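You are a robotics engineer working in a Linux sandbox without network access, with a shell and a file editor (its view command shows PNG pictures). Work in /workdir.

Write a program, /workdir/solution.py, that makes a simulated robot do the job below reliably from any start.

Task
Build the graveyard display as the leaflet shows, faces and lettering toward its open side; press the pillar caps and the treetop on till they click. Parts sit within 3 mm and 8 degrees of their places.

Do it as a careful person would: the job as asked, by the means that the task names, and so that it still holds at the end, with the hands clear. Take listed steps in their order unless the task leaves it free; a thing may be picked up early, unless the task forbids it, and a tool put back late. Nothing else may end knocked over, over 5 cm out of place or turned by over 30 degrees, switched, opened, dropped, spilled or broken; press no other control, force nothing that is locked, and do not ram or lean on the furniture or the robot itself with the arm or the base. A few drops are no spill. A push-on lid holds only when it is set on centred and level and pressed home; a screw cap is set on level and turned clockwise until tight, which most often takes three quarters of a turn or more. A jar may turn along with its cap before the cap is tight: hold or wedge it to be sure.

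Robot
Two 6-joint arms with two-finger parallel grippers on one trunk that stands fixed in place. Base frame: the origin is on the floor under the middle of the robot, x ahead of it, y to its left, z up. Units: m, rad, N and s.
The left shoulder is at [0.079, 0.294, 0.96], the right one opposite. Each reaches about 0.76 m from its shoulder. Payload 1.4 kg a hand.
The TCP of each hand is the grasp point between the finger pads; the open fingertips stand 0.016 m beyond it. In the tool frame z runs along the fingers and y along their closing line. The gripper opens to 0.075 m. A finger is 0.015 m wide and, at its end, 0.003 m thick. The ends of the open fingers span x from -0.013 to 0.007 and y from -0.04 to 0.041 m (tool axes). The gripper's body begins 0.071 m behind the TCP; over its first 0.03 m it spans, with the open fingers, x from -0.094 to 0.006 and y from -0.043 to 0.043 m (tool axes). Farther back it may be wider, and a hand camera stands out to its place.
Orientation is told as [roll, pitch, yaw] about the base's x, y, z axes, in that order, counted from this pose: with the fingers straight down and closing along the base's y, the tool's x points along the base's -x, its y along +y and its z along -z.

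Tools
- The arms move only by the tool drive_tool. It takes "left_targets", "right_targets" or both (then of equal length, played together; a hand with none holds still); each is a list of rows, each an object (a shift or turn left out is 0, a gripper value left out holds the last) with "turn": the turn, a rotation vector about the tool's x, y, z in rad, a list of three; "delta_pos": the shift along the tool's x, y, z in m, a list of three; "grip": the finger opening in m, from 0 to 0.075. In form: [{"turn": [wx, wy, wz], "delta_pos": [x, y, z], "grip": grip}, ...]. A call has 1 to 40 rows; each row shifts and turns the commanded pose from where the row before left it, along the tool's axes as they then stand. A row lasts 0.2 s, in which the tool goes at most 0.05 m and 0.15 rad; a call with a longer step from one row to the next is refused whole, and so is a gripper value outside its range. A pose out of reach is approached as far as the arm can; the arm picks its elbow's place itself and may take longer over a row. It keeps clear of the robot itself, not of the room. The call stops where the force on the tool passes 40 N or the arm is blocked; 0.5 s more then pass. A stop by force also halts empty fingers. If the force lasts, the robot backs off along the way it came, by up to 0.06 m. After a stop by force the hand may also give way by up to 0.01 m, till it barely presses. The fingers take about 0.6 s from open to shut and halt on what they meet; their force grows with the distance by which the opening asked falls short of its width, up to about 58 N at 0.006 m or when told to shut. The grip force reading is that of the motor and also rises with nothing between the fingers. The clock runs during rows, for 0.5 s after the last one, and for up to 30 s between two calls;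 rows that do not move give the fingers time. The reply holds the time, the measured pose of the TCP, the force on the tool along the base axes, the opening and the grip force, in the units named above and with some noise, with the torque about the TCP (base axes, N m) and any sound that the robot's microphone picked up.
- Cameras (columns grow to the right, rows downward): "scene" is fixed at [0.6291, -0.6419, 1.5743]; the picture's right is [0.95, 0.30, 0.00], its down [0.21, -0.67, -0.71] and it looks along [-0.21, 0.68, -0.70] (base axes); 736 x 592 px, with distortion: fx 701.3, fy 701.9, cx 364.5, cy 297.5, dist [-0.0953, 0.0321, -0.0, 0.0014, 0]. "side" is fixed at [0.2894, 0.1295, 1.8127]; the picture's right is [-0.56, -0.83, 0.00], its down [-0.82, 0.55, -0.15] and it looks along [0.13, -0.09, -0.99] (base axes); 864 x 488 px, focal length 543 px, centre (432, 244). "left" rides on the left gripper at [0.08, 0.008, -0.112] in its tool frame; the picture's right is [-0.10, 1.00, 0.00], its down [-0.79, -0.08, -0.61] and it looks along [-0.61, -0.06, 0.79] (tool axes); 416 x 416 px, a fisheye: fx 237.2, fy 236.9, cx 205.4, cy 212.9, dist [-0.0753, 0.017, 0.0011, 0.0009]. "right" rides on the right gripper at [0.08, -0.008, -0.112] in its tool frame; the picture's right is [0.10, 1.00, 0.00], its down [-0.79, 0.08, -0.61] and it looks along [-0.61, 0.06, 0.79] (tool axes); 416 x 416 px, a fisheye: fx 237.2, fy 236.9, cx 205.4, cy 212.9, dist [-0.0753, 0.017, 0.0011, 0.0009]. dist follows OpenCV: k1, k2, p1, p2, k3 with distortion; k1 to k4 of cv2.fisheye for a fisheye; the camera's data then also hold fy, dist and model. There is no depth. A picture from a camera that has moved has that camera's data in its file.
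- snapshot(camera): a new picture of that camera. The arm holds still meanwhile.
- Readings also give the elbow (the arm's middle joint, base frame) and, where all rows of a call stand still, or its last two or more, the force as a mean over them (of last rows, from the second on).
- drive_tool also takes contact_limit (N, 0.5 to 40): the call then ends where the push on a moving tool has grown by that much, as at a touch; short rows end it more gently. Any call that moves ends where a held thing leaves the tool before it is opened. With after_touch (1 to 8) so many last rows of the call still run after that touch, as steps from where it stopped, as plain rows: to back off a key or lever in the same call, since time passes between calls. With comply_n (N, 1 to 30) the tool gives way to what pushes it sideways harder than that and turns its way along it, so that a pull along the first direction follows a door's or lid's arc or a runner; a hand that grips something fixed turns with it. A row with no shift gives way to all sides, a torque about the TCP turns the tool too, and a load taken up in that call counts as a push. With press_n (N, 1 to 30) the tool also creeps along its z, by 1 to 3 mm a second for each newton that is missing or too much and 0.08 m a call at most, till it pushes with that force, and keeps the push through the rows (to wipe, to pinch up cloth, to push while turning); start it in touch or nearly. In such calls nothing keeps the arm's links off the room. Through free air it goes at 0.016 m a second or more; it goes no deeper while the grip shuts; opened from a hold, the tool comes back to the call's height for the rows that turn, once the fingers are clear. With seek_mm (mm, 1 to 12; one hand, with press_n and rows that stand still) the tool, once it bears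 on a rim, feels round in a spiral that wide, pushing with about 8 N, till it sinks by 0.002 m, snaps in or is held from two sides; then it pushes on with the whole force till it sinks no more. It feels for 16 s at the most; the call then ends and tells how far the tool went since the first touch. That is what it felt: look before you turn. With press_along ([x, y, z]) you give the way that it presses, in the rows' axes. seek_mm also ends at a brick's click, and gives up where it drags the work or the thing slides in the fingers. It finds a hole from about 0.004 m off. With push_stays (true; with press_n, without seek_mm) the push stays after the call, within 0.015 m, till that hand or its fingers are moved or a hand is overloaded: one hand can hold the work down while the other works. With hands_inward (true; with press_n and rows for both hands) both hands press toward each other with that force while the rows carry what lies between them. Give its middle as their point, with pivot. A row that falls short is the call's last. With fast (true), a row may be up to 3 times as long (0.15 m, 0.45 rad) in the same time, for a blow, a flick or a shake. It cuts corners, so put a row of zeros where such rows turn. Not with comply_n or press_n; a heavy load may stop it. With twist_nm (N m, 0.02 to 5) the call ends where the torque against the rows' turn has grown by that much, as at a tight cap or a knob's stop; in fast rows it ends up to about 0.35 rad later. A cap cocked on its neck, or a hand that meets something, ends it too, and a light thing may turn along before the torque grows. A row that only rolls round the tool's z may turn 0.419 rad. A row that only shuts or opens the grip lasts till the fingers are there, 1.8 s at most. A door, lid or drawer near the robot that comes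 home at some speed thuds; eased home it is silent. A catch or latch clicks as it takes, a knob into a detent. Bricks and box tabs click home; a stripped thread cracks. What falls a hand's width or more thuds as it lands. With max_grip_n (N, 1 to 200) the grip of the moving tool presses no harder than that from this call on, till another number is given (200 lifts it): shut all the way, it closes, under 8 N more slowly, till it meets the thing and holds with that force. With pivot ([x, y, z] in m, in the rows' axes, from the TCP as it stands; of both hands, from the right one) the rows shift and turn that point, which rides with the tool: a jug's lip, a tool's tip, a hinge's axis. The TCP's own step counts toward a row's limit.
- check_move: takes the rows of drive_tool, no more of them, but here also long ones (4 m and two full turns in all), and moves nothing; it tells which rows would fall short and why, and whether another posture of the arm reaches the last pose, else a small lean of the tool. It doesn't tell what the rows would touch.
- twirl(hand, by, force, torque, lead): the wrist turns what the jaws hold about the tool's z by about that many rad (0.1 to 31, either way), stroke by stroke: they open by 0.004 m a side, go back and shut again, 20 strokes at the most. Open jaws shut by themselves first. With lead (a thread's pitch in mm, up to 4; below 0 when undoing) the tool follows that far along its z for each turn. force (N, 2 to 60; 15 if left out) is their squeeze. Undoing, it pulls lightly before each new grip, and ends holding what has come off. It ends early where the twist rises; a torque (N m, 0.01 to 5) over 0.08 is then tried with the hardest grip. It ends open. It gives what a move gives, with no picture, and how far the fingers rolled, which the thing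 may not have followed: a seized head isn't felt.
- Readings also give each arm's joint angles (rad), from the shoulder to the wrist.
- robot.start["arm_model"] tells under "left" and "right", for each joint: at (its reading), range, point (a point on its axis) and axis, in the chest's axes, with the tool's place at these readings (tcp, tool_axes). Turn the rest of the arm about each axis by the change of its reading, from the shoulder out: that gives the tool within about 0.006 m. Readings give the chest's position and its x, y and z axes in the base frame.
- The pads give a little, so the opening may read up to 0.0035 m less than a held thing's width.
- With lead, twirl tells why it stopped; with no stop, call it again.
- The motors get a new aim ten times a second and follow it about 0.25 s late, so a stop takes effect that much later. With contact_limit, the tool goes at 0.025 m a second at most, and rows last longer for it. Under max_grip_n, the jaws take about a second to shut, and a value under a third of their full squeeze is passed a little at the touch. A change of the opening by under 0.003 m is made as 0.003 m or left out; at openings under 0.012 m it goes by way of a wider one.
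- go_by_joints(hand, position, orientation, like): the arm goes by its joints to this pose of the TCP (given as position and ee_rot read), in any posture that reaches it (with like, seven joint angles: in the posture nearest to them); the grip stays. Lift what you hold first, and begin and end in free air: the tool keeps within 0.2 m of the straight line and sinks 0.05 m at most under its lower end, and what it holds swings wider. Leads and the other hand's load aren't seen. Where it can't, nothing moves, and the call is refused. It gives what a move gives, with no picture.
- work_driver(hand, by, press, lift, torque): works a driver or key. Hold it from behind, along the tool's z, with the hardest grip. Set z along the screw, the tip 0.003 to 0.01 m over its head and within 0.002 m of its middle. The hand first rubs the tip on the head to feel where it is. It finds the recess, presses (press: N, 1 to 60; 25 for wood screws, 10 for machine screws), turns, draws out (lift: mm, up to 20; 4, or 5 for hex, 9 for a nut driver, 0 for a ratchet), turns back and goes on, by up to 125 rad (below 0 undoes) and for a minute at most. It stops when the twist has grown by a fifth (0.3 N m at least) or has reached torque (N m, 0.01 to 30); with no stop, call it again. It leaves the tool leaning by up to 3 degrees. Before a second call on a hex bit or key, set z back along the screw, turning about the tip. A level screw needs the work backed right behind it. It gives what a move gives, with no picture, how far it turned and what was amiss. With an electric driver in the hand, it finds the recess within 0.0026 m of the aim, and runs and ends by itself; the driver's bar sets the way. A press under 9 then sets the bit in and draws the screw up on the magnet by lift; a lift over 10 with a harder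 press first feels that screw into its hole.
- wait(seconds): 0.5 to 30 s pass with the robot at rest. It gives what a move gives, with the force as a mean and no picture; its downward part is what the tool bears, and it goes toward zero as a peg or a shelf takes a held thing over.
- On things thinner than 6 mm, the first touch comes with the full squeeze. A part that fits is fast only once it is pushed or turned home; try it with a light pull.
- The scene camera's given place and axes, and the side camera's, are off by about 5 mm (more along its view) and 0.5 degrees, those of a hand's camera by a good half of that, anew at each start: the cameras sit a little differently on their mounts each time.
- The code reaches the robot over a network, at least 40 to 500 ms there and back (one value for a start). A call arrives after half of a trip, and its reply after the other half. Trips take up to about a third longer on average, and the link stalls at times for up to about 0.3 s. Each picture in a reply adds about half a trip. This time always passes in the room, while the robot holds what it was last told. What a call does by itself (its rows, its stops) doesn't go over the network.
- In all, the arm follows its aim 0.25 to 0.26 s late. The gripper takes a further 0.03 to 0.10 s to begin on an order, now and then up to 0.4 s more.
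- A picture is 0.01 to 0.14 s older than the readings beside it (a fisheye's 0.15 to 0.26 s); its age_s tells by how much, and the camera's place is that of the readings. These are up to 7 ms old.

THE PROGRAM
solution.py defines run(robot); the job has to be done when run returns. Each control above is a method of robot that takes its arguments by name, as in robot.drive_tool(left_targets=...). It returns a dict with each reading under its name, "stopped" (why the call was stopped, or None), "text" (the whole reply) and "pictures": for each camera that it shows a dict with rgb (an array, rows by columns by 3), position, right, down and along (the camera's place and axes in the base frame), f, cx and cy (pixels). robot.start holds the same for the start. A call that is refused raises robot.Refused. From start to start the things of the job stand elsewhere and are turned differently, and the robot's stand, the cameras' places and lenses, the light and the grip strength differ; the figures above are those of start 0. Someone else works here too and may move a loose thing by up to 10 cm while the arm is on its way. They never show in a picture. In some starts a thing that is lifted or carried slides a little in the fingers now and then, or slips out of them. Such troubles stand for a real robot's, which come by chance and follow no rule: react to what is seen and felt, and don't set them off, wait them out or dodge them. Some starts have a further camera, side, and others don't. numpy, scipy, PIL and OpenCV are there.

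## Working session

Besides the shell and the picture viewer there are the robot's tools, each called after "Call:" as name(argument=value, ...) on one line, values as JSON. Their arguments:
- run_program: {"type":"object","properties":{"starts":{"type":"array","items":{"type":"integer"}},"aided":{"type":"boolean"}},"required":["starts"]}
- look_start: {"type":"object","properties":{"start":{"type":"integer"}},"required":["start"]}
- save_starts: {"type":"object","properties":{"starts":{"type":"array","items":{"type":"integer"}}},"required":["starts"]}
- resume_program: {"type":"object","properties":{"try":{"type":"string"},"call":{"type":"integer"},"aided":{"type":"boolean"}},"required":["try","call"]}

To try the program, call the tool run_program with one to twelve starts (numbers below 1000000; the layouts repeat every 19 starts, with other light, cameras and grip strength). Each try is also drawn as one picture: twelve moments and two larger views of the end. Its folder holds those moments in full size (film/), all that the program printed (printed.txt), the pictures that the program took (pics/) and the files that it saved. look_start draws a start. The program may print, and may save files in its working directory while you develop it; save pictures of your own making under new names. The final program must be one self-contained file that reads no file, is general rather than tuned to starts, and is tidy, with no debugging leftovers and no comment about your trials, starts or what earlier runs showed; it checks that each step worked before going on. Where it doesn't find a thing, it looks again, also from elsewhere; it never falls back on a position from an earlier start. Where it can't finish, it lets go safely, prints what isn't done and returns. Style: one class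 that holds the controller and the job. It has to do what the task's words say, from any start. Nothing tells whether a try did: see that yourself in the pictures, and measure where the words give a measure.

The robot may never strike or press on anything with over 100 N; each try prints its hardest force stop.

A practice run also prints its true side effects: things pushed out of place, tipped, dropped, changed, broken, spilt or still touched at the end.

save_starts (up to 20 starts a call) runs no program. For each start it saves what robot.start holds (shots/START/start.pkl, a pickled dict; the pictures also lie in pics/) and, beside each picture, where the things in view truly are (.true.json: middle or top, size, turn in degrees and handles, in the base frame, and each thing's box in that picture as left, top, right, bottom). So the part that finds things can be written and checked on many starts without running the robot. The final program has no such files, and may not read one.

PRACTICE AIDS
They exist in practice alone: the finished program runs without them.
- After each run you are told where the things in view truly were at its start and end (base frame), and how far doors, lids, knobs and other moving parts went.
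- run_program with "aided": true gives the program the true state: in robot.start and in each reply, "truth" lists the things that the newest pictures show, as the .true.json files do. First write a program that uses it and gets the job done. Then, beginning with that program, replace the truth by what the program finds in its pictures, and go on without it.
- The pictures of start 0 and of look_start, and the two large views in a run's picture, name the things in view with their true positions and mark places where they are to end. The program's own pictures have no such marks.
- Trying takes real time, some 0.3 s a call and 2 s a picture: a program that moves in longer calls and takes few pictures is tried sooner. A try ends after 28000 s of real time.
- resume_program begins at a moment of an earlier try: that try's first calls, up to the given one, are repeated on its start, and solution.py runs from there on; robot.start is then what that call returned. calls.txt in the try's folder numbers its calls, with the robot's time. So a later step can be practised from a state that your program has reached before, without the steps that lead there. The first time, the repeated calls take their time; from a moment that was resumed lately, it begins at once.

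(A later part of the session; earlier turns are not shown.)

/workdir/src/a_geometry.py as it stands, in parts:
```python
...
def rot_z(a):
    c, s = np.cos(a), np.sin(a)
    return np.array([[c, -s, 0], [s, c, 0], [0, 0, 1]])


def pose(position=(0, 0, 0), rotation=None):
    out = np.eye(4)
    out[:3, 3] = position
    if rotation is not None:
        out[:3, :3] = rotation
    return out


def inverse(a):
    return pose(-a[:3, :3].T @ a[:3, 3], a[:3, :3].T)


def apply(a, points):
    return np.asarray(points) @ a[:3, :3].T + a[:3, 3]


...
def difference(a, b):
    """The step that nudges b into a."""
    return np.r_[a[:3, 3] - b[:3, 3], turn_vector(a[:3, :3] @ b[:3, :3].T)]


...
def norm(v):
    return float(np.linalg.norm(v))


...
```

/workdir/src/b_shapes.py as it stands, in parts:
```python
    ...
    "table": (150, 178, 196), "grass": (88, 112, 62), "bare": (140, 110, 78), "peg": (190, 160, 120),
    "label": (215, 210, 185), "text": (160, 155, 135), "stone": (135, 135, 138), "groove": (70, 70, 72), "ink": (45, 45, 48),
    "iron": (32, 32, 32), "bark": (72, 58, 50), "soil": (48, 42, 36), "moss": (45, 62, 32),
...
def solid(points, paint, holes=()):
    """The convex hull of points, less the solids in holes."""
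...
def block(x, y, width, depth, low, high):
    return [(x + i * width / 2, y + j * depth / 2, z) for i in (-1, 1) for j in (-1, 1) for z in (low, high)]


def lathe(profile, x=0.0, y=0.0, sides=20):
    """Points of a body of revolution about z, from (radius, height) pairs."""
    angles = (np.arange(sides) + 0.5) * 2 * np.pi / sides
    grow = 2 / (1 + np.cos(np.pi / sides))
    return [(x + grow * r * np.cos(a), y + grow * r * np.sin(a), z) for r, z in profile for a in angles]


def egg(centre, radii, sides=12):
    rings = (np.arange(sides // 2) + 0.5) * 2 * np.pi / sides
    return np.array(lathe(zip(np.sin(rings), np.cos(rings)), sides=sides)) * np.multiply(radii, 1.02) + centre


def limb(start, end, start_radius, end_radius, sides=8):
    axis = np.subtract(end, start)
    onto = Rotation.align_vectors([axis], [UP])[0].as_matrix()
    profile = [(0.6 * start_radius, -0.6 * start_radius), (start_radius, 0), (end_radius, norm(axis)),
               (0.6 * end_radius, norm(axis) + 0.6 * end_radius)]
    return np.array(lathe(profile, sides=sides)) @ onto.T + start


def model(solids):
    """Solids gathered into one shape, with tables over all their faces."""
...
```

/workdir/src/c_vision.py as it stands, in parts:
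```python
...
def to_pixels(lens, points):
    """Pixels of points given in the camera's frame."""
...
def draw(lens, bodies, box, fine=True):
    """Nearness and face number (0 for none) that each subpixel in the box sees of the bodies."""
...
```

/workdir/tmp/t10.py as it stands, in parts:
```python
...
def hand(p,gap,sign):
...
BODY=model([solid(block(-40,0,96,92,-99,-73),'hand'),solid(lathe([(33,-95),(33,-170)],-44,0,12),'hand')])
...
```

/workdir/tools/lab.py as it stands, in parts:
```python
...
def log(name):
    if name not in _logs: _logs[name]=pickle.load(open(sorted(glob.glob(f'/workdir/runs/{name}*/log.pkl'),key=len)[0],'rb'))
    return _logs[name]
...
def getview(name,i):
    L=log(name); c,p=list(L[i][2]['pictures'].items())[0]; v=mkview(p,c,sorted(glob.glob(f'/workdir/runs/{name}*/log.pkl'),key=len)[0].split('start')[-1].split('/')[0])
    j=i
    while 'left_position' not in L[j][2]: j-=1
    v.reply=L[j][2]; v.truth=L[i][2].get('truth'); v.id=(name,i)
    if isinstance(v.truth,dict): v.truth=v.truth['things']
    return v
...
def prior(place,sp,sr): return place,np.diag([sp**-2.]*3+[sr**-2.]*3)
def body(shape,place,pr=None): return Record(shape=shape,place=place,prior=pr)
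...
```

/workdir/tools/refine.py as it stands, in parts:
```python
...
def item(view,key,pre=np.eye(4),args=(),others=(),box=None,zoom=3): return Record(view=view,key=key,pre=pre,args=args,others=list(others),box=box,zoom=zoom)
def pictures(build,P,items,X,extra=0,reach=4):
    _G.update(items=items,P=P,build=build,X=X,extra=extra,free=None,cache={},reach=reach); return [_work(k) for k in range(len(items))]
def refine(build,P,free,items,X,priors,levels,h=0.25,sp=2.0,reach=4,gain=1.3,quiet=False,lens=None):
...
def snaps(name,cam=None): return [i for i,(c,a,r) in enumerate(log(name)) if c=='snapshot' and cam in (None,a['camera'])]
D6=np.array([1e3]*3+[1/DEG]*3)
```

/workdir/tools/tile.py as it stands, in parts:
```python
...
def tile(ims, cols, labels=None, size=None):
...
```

View /workdir/tmp/b.png

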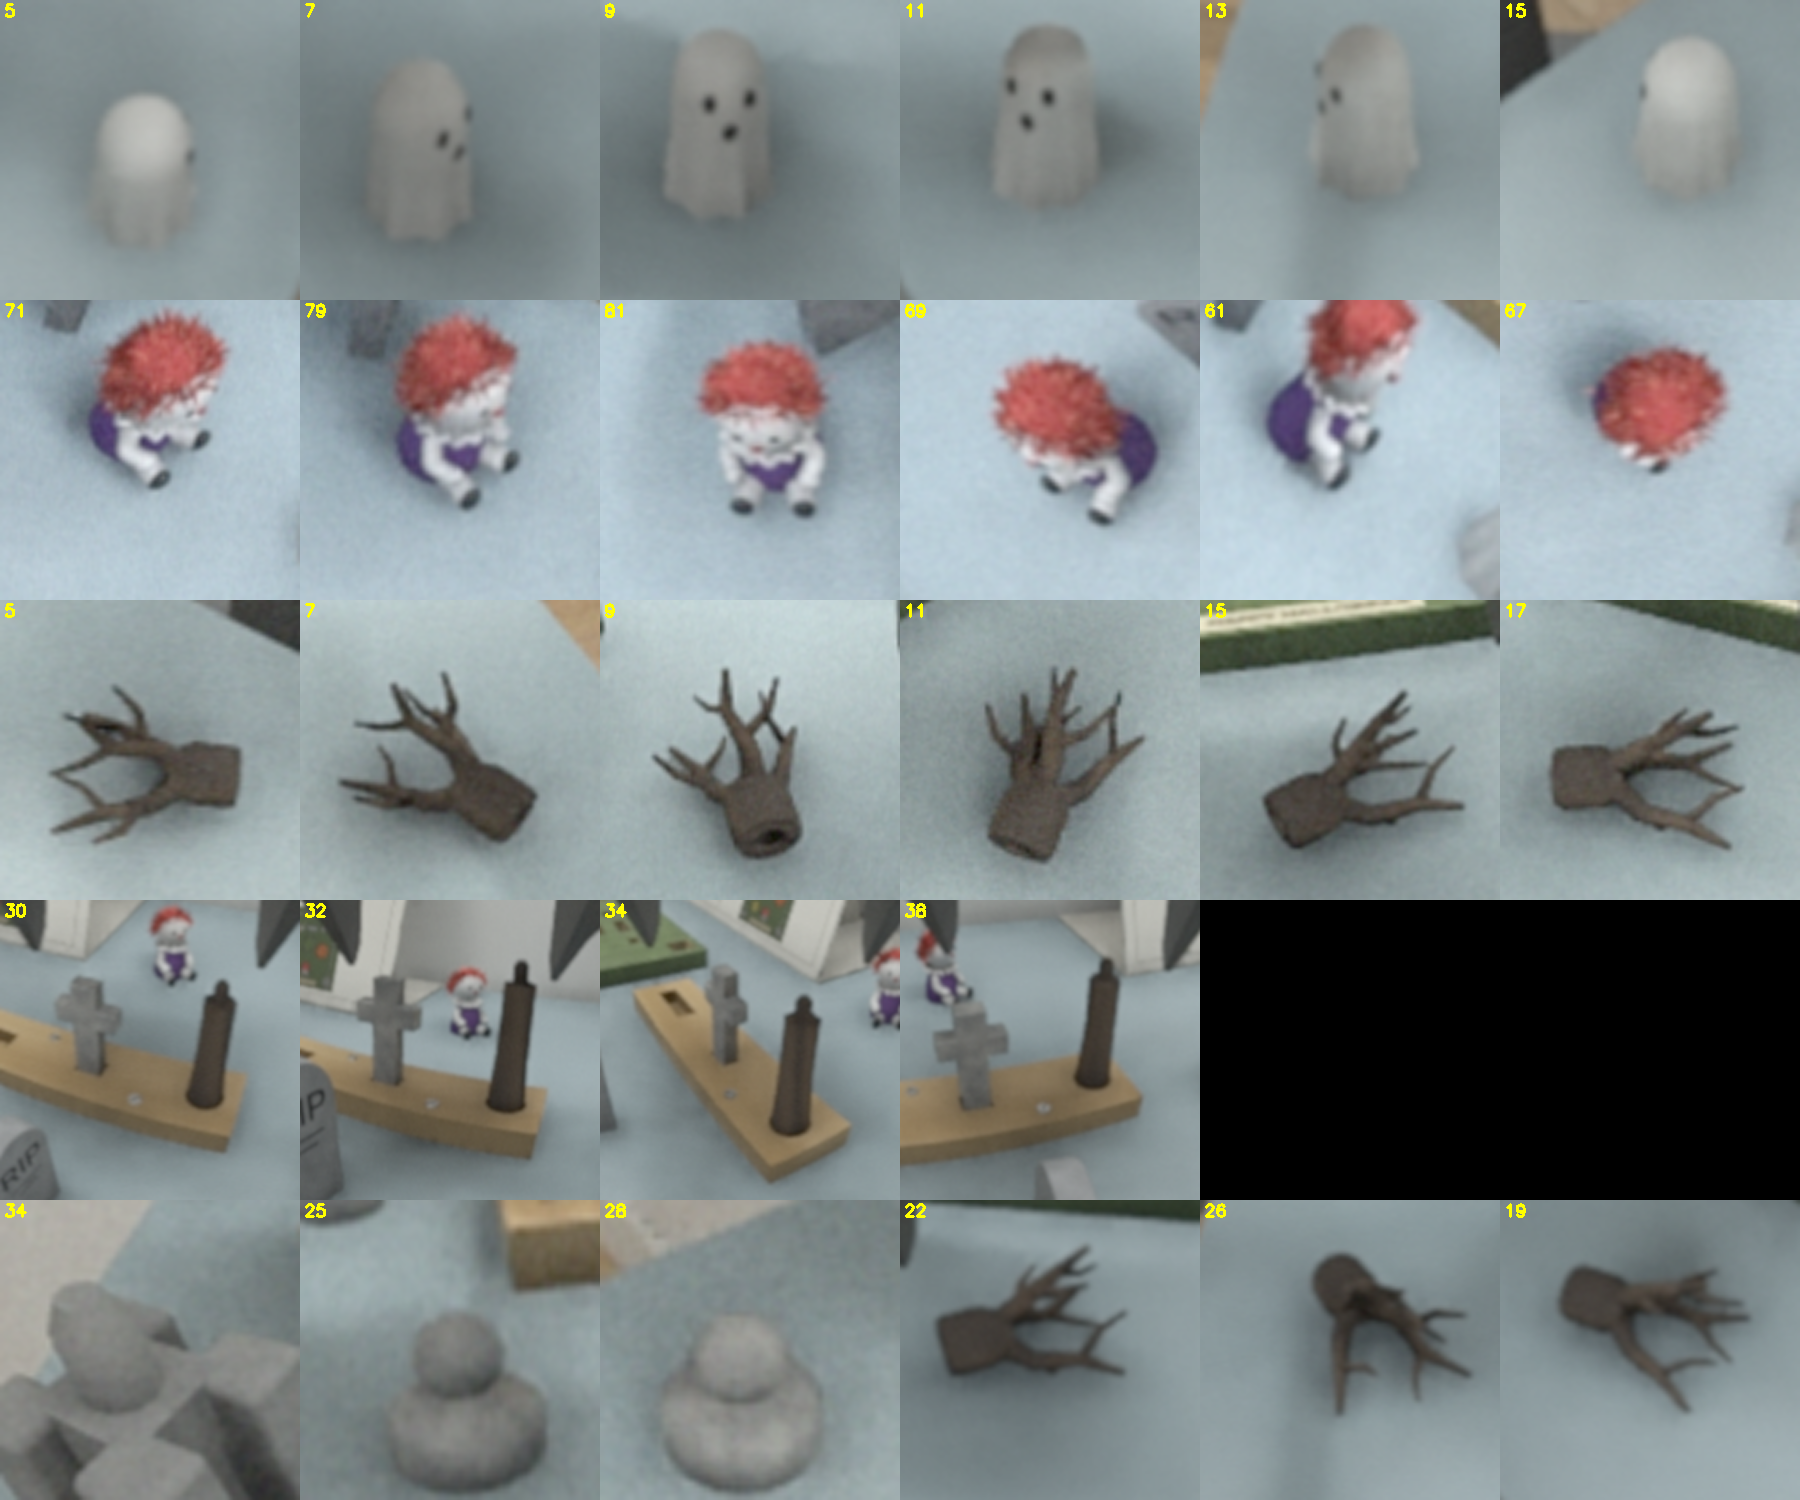

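View /workdir/tmp/a.png

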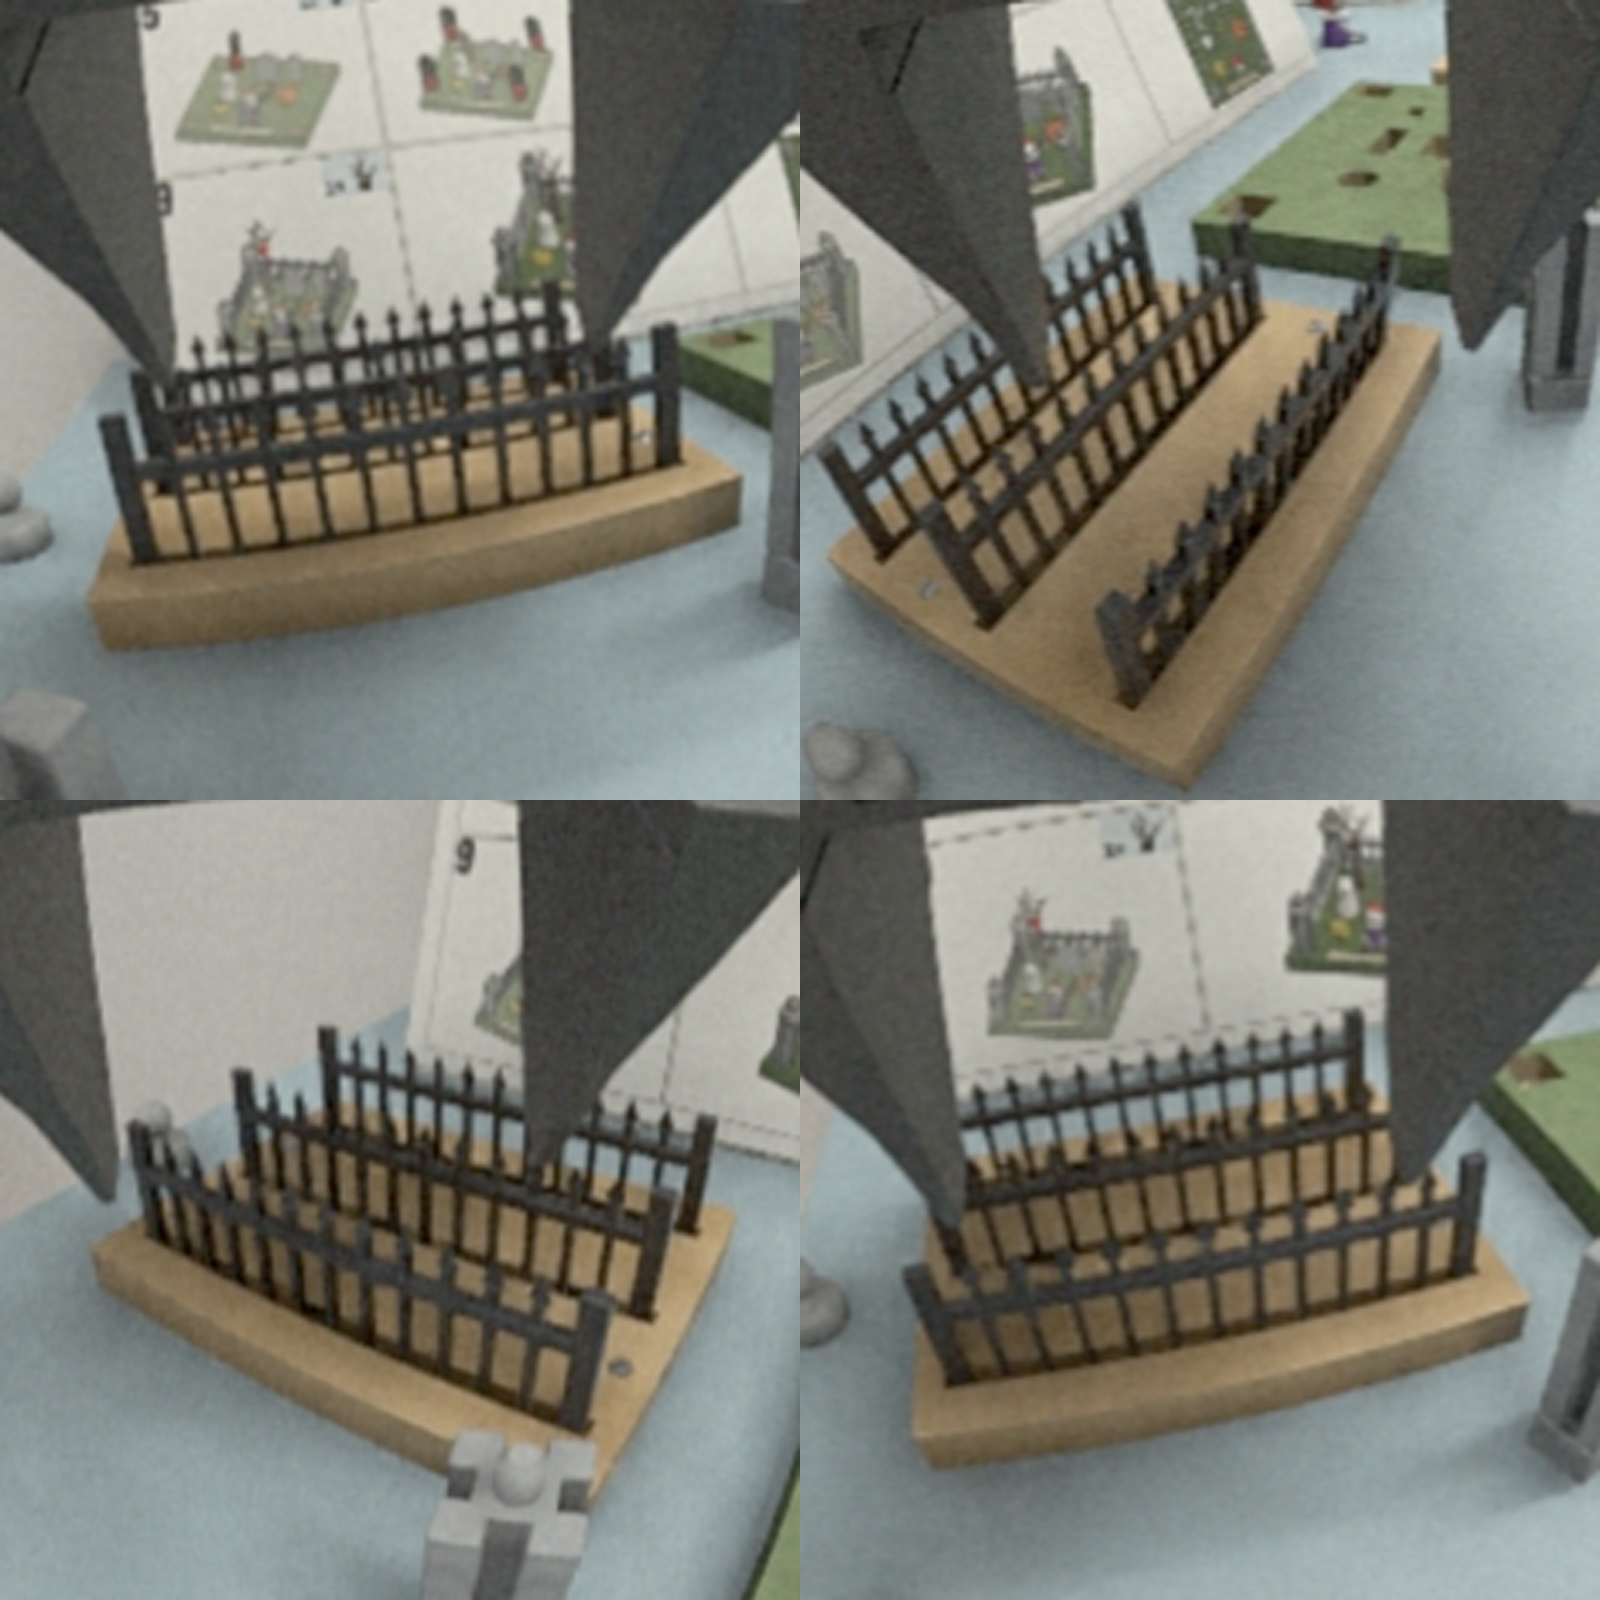

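```bash
cd /workdir
cat > tmp/shapes.py <<'E'
def ball(z,r,x=0,y=0): return egg((x,y,z),(r,r,r))
def pillar(p):
    slots=[solid(block(*( (s*(p.sd+5),0,10,p.sw) if k else (0,s*(p.sd+5),p.sw,10)),p.sz,70),'groove') for s in(-1,1) for k in(0,1)]
    return model([solid(block(0,0,p.fw,p.fw,0,p.fh),'stone'),solid(block(0,0,p.w,p.w,p.fh-1,p.h),'stone',slots),solid(lathe([(p.r,p.h-1),(p.r,p.top-p.k),(p.r2,p.top)],sides=10),'stone')])
def cap(p): return model([solid(lathe([(p.r0,0),(p.r1,p.z1),(p.r2,p.z2),(p.r3,p.z3)],sides=16),'stone'),solid(ball(p.bz,p.br),'stone')])
def trunk(p): return model([solid(lathe([(p.r0,0),(p.r0,p.z0),(p.r1,p.z1),(p.r2,p.z2)],sides=14),'bark'),solid(lathe([(p.r,p.z2-1),(p.r,p.top-p.k),(p.rt,p.top)],sides=10),'bark')])
def cross(p): return model([solid(block(0,0,p.w,p.d,0,p.h),'stone'),solid(block(0,0,p.aw,p.d,p.a0,p.a1),'stone')])
def headstone(p):
    arc=[(p.w/2*np.cos(a),p.z0+(p.h-p.z0)*np.sin(a)) for a in np.linspace(0,np.pi,9)]+[(p.w/2,0),(-p.w/2,0)]
    return model([solid([(x,y,z) for x,z in arc for y in(-p.d/2,p.d/2)],'stone'),solid(block(0,-p.d/2,p.tw,.2,p.t0,p.t1),'writing')])
def mound(p): return model([solid(block(0,0,p.w,p.d,0,p.h),'soil'),solid([(x*p.a,y*p.b,z) for x,y,z in lathe([(1,p.h-1),(1,p.z1),(p.k,p.top)],sides=12)],'moss')])
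def pumpkin(c):
    return lambda p: model([solid(lathe([(p.r0,0),(p.r1,p.h*.13),(p.r2,p.h*.36),(p.r3,p.h*.6),(p.r4,p.h*.85),(p.r5,p.h)],sides=14),c),solid(lathe([(p.s0,p.h-2),(p.s1,p.top)],sides=6),'stalk')])
def ghost(p): return model([solid(lathe([(p.r0,0),(p.r1,27),(p.r2,33),(p.r3,37),(p.r4,p.top)],sides=16),'white')]+[solid(egg((x,y,z),(a,1.2,b),6),'ink') for x,y,z,a,b in((p.ex,p.ey,p.ez,p.ea,p.eb),(-p.ex,p.ey,p.ez,p.ea,p.eb),(0,p.my,p.mz,p.ma,p.mb))])
def doll(p):
    S=[solid(lathe([(p.r0,0),(p.r1,p.z1),(p.r2,p.z2)],sides=14),'dress'),solid(egg((0,p.hy,p.hz),(p.hr,p.hr,p.hh)),'white'),solid(egg((0,p.ry,p.rz),(p.ra,p.rb,p.rc)),'hair'),solid(lathe([(p.cr,p.cz-1),(p.cr-1,p.cz+1.5)],sides=10),'white')]
    for s in(-1,1): S+=[solid(limb((s*p.a0x,p.a0y,p.a0z),(s*p.a1x,p.a1y,p.a1z),p.ar,p.ar,6),'white'),solid(limb((s*p.l0x,-6,p.l0z),(s*p.l1x,p.l1y,p.l1z),p.lr,p.lr,6),'white'),solid(egg((s*p.sx,p.sy,p.sz),(p.sr,p.sr*.7,p.sh),6),'ink')]
    return model(S)
def fence_solids(p):
    S=[solid(block(s*(p.L-p.pw)/2,0,p.pw,p.d,0,p.h),'iron') for s in(-1,1)]+[solid(block(0,0,p.L-2,p.rd,a,b),'iron') for a,b in((p.r0,p.r1),(p.b0,p.b1))]
    for k in range(-5,6): S+=[solid(block(k*p.sp,0,p.kw,p.kw,p.b0,p.kz),'iron'),solid(block(k*p.sp,0,p.tw,p.kw,p.kz-.2,p.kz)+[(k*p.sp,0,p.kt)],'iron')]
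    return S
def fence(p): return model(fence_solids(p))
def moved(S,dx,dy,dz):
    out=[]
    for s in S:
        d=np.array([dx,dy,dz])*MM; out.append(Record(normals=s.normals,offsets=s.offsets+s.normals@d,corners=s.corners+d,outline=s.outline+d,paint=s.paint,holes=()))
    return out
def rack(p): return model([solid(block(0,0,p.RL,p.RD,0,p.RH),'wood',[solid(block(0,k*p.gap,p.SL,p.SW,4,30),'bare') for k in(-1,0,1)])]+[s for k in(-1,0,1) for s in moved(fence_solids(p),0,k*p.gap,p.z)])
def stand(p): return model([solid(block(p.x,0,p.RL,p.RD,0,p.RH),'wood',[solid(block(p.hx,0,p.hw,p.hd,4,30),'bare'),solid(block(0,0,p.cw,p.cd,4,30),'bare'),solid(lathe([(p.tr,4),(p.tr,30)],p.tx,0,14),'bare')])]+moved(cross(p).solids,0,0,4)+moved(trunk(Record(**{k[2:]:v for k,v in p.__dict__.items() if k[:2]=='T_'})).solids,p.tx,0,4))
INIT=dict(
 pillar=(pillar,dict(fw=18,fh=12,w=17.5,h=56,sd=5,sw=5.5,sz=12,r=3,r2=1.5,k=2,top=65),'stone pillar',['fw']),
 cap=(cap,dict(r0=9,r1=10,z1=2,r2=9.5,z2=6.5,r3=6,z3=9.5,bz=14,br=5.3),None,[]),
 headstone=(headstone,dict(w=30,d=10,h=55,z0=40,tw=19,t0=34,t1=42),'headstone',['w']),
 mound=(mound,dict(w=24,d=32,h=19,a=11,b=15,z1=23,k=.6,top=27),'moss mound',['d']),
 orange=(pumpkin('orange'),dict(r0=7,r1=12,r2=14.7,r3=14.7,r4=11.5,r5=5,h=23,s0=2.5,s1=1.6,top=29),'orange',[]),
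 yellow=(pumpkin('yellow'),dict(r0=5.5,r1=9.2,r2=11.3,r3=11.3,r4=9,r5=4,h=19,s0=2,s1=1.3,top=24),'yellow',[]),
 ghost=(ghost,dict(r0=11.3,r1=9.5,r2=8.3,r3=5.5,r4=2,top=39,ex=3.8,ey=-8.5,ez=27,ea=1.3,eb=1.8,my=-9.5,mz=20,ma=1.4,mb=1.8),'ghost',[]),
 doll=(doll,dict(r0=9,r1=10,z1=6,r2=6,z2=22,hy=0,hz=31,hr=8.5,hh=8.5,ry=1,rz=38,ra=11,rb=10,rc=7,cr=8,cz=22,a0x=7.5,a0y=-1,a0z=19,a1x=8,a1y=-8,a1z=10,ar=2.4,l0x=5,l0z=3,l1x=6.5,l1y=-14,l1z=3,lr=2.7,sx=6.7,sy=-16,sz=3.5,sr=2.7,sh=3),'doll',[]),
 rack=(rack,dict(RL=140,RD=100,RH=15,SL=126.5,SW=5.2,gap=38,z=4,L=125,pw=5,d=4,h=44,rd=4,r0=31,r1=35,b0=4,b1=8,sp=10,kw=2,kz=38.5,tw=3.4,kt=43.5),'fence',['z','b0','b1']),
 stand=(stand,dict(x=-3,RL=150,RD=32,RH=15,hx=-54,hw=31,hd=11,cw=13,cd=9,tr=8.6,tx=54,w=12,d=8,h=58,aw=28,a0=36,a1=47,T_r0=8,T_z0=12,T_r1=6.2,T_z1=60,T_r2=5,T_z2=62,T_r=3,T_k=2,T_rt=1.5,T_top=71),'cross',[]))
E
sed -i 's/"ink": (45, 45, 48),/"ink": (45, 45, 48), "writing": (100, 100, 103),/' src/b_shapes.py
cat > tmp/t11.py <<'E'
exec(open('/workdir/tmp/t10.py').read().split("if __name__")[0]); exec(open('tmp/shapes.py').read())
PH,XH=pickle.load(open('tmp/hand2.pkl','rb')); F=[f for f in pickle.load(open('tmp/fits2.pkl','rb')) if f.q<.22 and f.st!='3']
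_m={}
def handmask(v,k):
    if k not in _m:
        m=draw(v.lens,[body(BODY,XH[k]),body(hand(Record(**PH),75,1 if k[1]=='left' else -1),XH[k])],(0,0,416,416),False)[1][0]>0
        _m[k]=v.lens.usable&~(cv2.dilate(m.astype(np.uint8),np.ones((7,7)))>0)
    return _m[k]
TR={st:log('012_start'+st)[0][2]['truth'] for st in {f.st for f in F}}; lens=getview('012_start1',snaps('012_start1')[0]).lens; _logs.clear()
def run(name,per=6,count=36,places=None,levels=[2,1,1,.5,0,0,0]):
    build,P,tn,fixed=INIT[name]; fn=f'tmp/shape_{name}.pkl'
    if os.path.exists(fn): P.update({k:v for k,v in pickle.load(open(fn,'rb')).items() if k in P and k not in fixed})
    S=build(Record(**P)); C=[]
    for st in TR:
        things=[pose([*t['centre'][:2],.74],rot_z(t['yaw']*DEG)) for t in TR[st] if tn and tn in t['name']] or places.get(st,[]) 
        if name=='rack': things=things[1:2]
        for j,W in enumerate(things):
            o=[]
            for f in F:
                if f.st!=st: continue
                pre=f.place@inverse(f.W); c=apply(pre@W,S.corners[::max(1,len(S.corners)//60)]); px=to_pixels(lens,c).astype(int)
                if px.min()<4 or px.max()>411 or handmask(Record(lens=lens),(st,f.h))[px[:,1],px[:,0]].mean()<.93: continue
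                o.append((norm(c.mean(0))*(1+.3*f.blur),f,pre))
            o.sort(key=lambda a:a[0])
            if len(o)>=per: C.append((np.mean([a[0] for a in o[:per]]),st,j,W,o[:per]))
    C.sort(key=lambda a:a[0]); items=[];X={};pr={}
    for d,st,j,W,o in sorted(C[:count//per],key=lambda a:a[1]):
        X[st,j]=W; pr[st,j]=(W,np.diag(np.array([.003,.003,.0002,.002,.002,.05])**-2))
        if name=='treetop': pr[st,j]=prior(W,.01,.3)
        for _,f,pre in o:
            v=getview('012_start'+st,f.i); v.usable=handmask(v,(st,f.h)); items.append(item(v,(st,j),pre=pre,zoom=3 if S.radius<.05 else 1.5))
        _logs.clear()
    print(name,[round(c[0],3) for c in C[:count//per]])
    refine(build,P,[],items,X,pr,[3,3,2,2],quiet=True)
    refine(build,P,[k for k in P if k not in fixed],items,X,pr,levels,quiet=True,h=.3)
    print('   pose-truth',[ (difference(X[k],pr[k][0])*D6)[[0,1,5]].round(1).tolist() for k in X])
    pickle.dump(P,open(fn,'wb')); return [r[1] for r in pictures(build,P,items[::per][:4],X)]
if __name__=='__main__':
    ims=[]
    for n in sys.argv[1:]: ims+=[cv2.resize(i,None,fx=min(1,630/i.shape[1]),fy=min(1,630/i.shape[1]),interpolation=cv2.INTER_AREA) for i in run(n)[:3]]
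    cv2.imwrite('tmp/a.png',tile(ims,3))
E
time python tmp/t11.py pillar headstone mound orange yellow ghost doll
```

```text
pillar [np.float64(0.182), np.float64(0.19), np.float64(0.197), np.float64(0.22), np.float64(0.221), np.float64(0.233)]

fh=10.62, w=17.69, h=57.24, sd=5.08, sw=5.20, sz=11.81, r=4.35, r2=1.89, k=3.05, top=64.30
   pose-truth [[-0.9, 1.4, 1.4], [-0.6, 0.3, 0.0], [0.1, -0.8, -0.7], [-0.4, -0.7, -0.0], [-0.9, -0.4, 0.1], [0.4, 3.2, -0.4]]
headstone [np.float64(0.232), np.float64(0.273), np.float64(0.285), np.float64(0.518), np.float64(0.521)]

d=9.93, h=54.54, z0=39.71, tw=20.96(~0.5), t0=37.35(~0.2), t1=44.37(~0.2)
   pose-truth [[0.3, 0.2, 0.8], [-1.0, 2.2, 1.7], [1.2, -0.3, 0.5], [-1.1, 3.3, 0.6], [-1.7, 0.5, 0.7]]
mound [np.float64(0.23), np.float64(0.232), np.float64(0.323), np.float64(0.33), np.float64(0.347)]

w=23.73, h=21.53, a=12.06, b=16.14, z1=23.98, k=0.71, top=26.53
   pose-truth [[-1.0, -1.0, 0.3], [1.4, 1.0, 2.2], [2.9, -0.6, 1.3], [1.8, 0.2, 3.1], [-1.6, 0.8, -0.7]]
orange [np.float64(0.212), np.float64(0.234), np.float64(0.262), np.float64(0.28), np.float64(0.28)]

r0=7.00(~2.0), r1=11.94, r2=14.37, r3=14.31, r4=11.75, r5=3.50, h=22.74, s0=3.82, s1=1.66, top=27.55
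   pose-truth [[0.4, -0.9, 11.0], [0.2, -0.1, 3.5], [1.4, -0.9, 10.1], [-0.3, -0.4, 3.9], [-1.7, 2.1, 8.6]]
yellow [np.float64(0.228), np.float64(0.232), np.float64(0.303), np.float64(0.324), np.float64(0.455)]

r0=8.20, r1=9.78, r2=11.10, r3=10.86, r4=8.66, r5=5.71, h=17.02, s0=3.59, s1=1.53, top=22.12
   pose-truth [[1.7, -0.7, 1.3], [1.4, 1.1, -2.7], [1.4, -0.8, 4.3], [-0.8, 0.2, 3.7], [0.0, 1.0, 7.3]]
ghost [np.float64(0.203), np.float64(0.207), np.float64(0.225), np.float64(0.241), np.float64(0.528)]

r0=11.82, r1=9.72, r2=8.79, r3=6.51, r4=3.46, top=39.08, ex=3.85, ey=-8.26, ez=28.90, ea=1.68, eb=2.16, my=-9.51, mz=21.90, ma=1.83, mb=2.48
   pose-truth [[0.2, -1.0, 1.9], [0.0, 0.0, 0.8], [0.1, -0.8, -0.9], [1.5, 2.0, 0.3], [-0.6, 1.1, 0.0]]
doll [np.float64(0.219), np.float64(0.226), np.float64(0.263), np.float64(0.318), np.float64(0.329)]

r0=11.22, r1=10.00(~2.0), z1=6.00(~2.0), r2=9.59, z2=20.54, hy=0.58, hz=30.87, hr=11.35, hh=13.06, ry=3.73, rz=37.31, ra=13.48, rb=11.05, rc=7.94, cr=9.47, cz=20.51, a0x=7.46, a0y=-0.46, a0z=19.82, a1x=9.52, a1y=-6.74, a1z=9.56, ar=2.76, l0x=4.99, l0z=5.60, l1x=7.54, l1y=-14.38, l1z=4.62, lr=2.55, sx=7.83, sy=-16.09, sz=5.96, sr=3.48, sh=1.49
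   pose-truth [[0.5, 1.2, -1.1], [1.0, 1.5, 0.5], [5.4, 1.4, -2.0], [1.3, -2.8, 2.4], [-0.1, -1.0, 1.0]]
real	0m34.287s
user	0m56.627s
sys	0m4.001s
```

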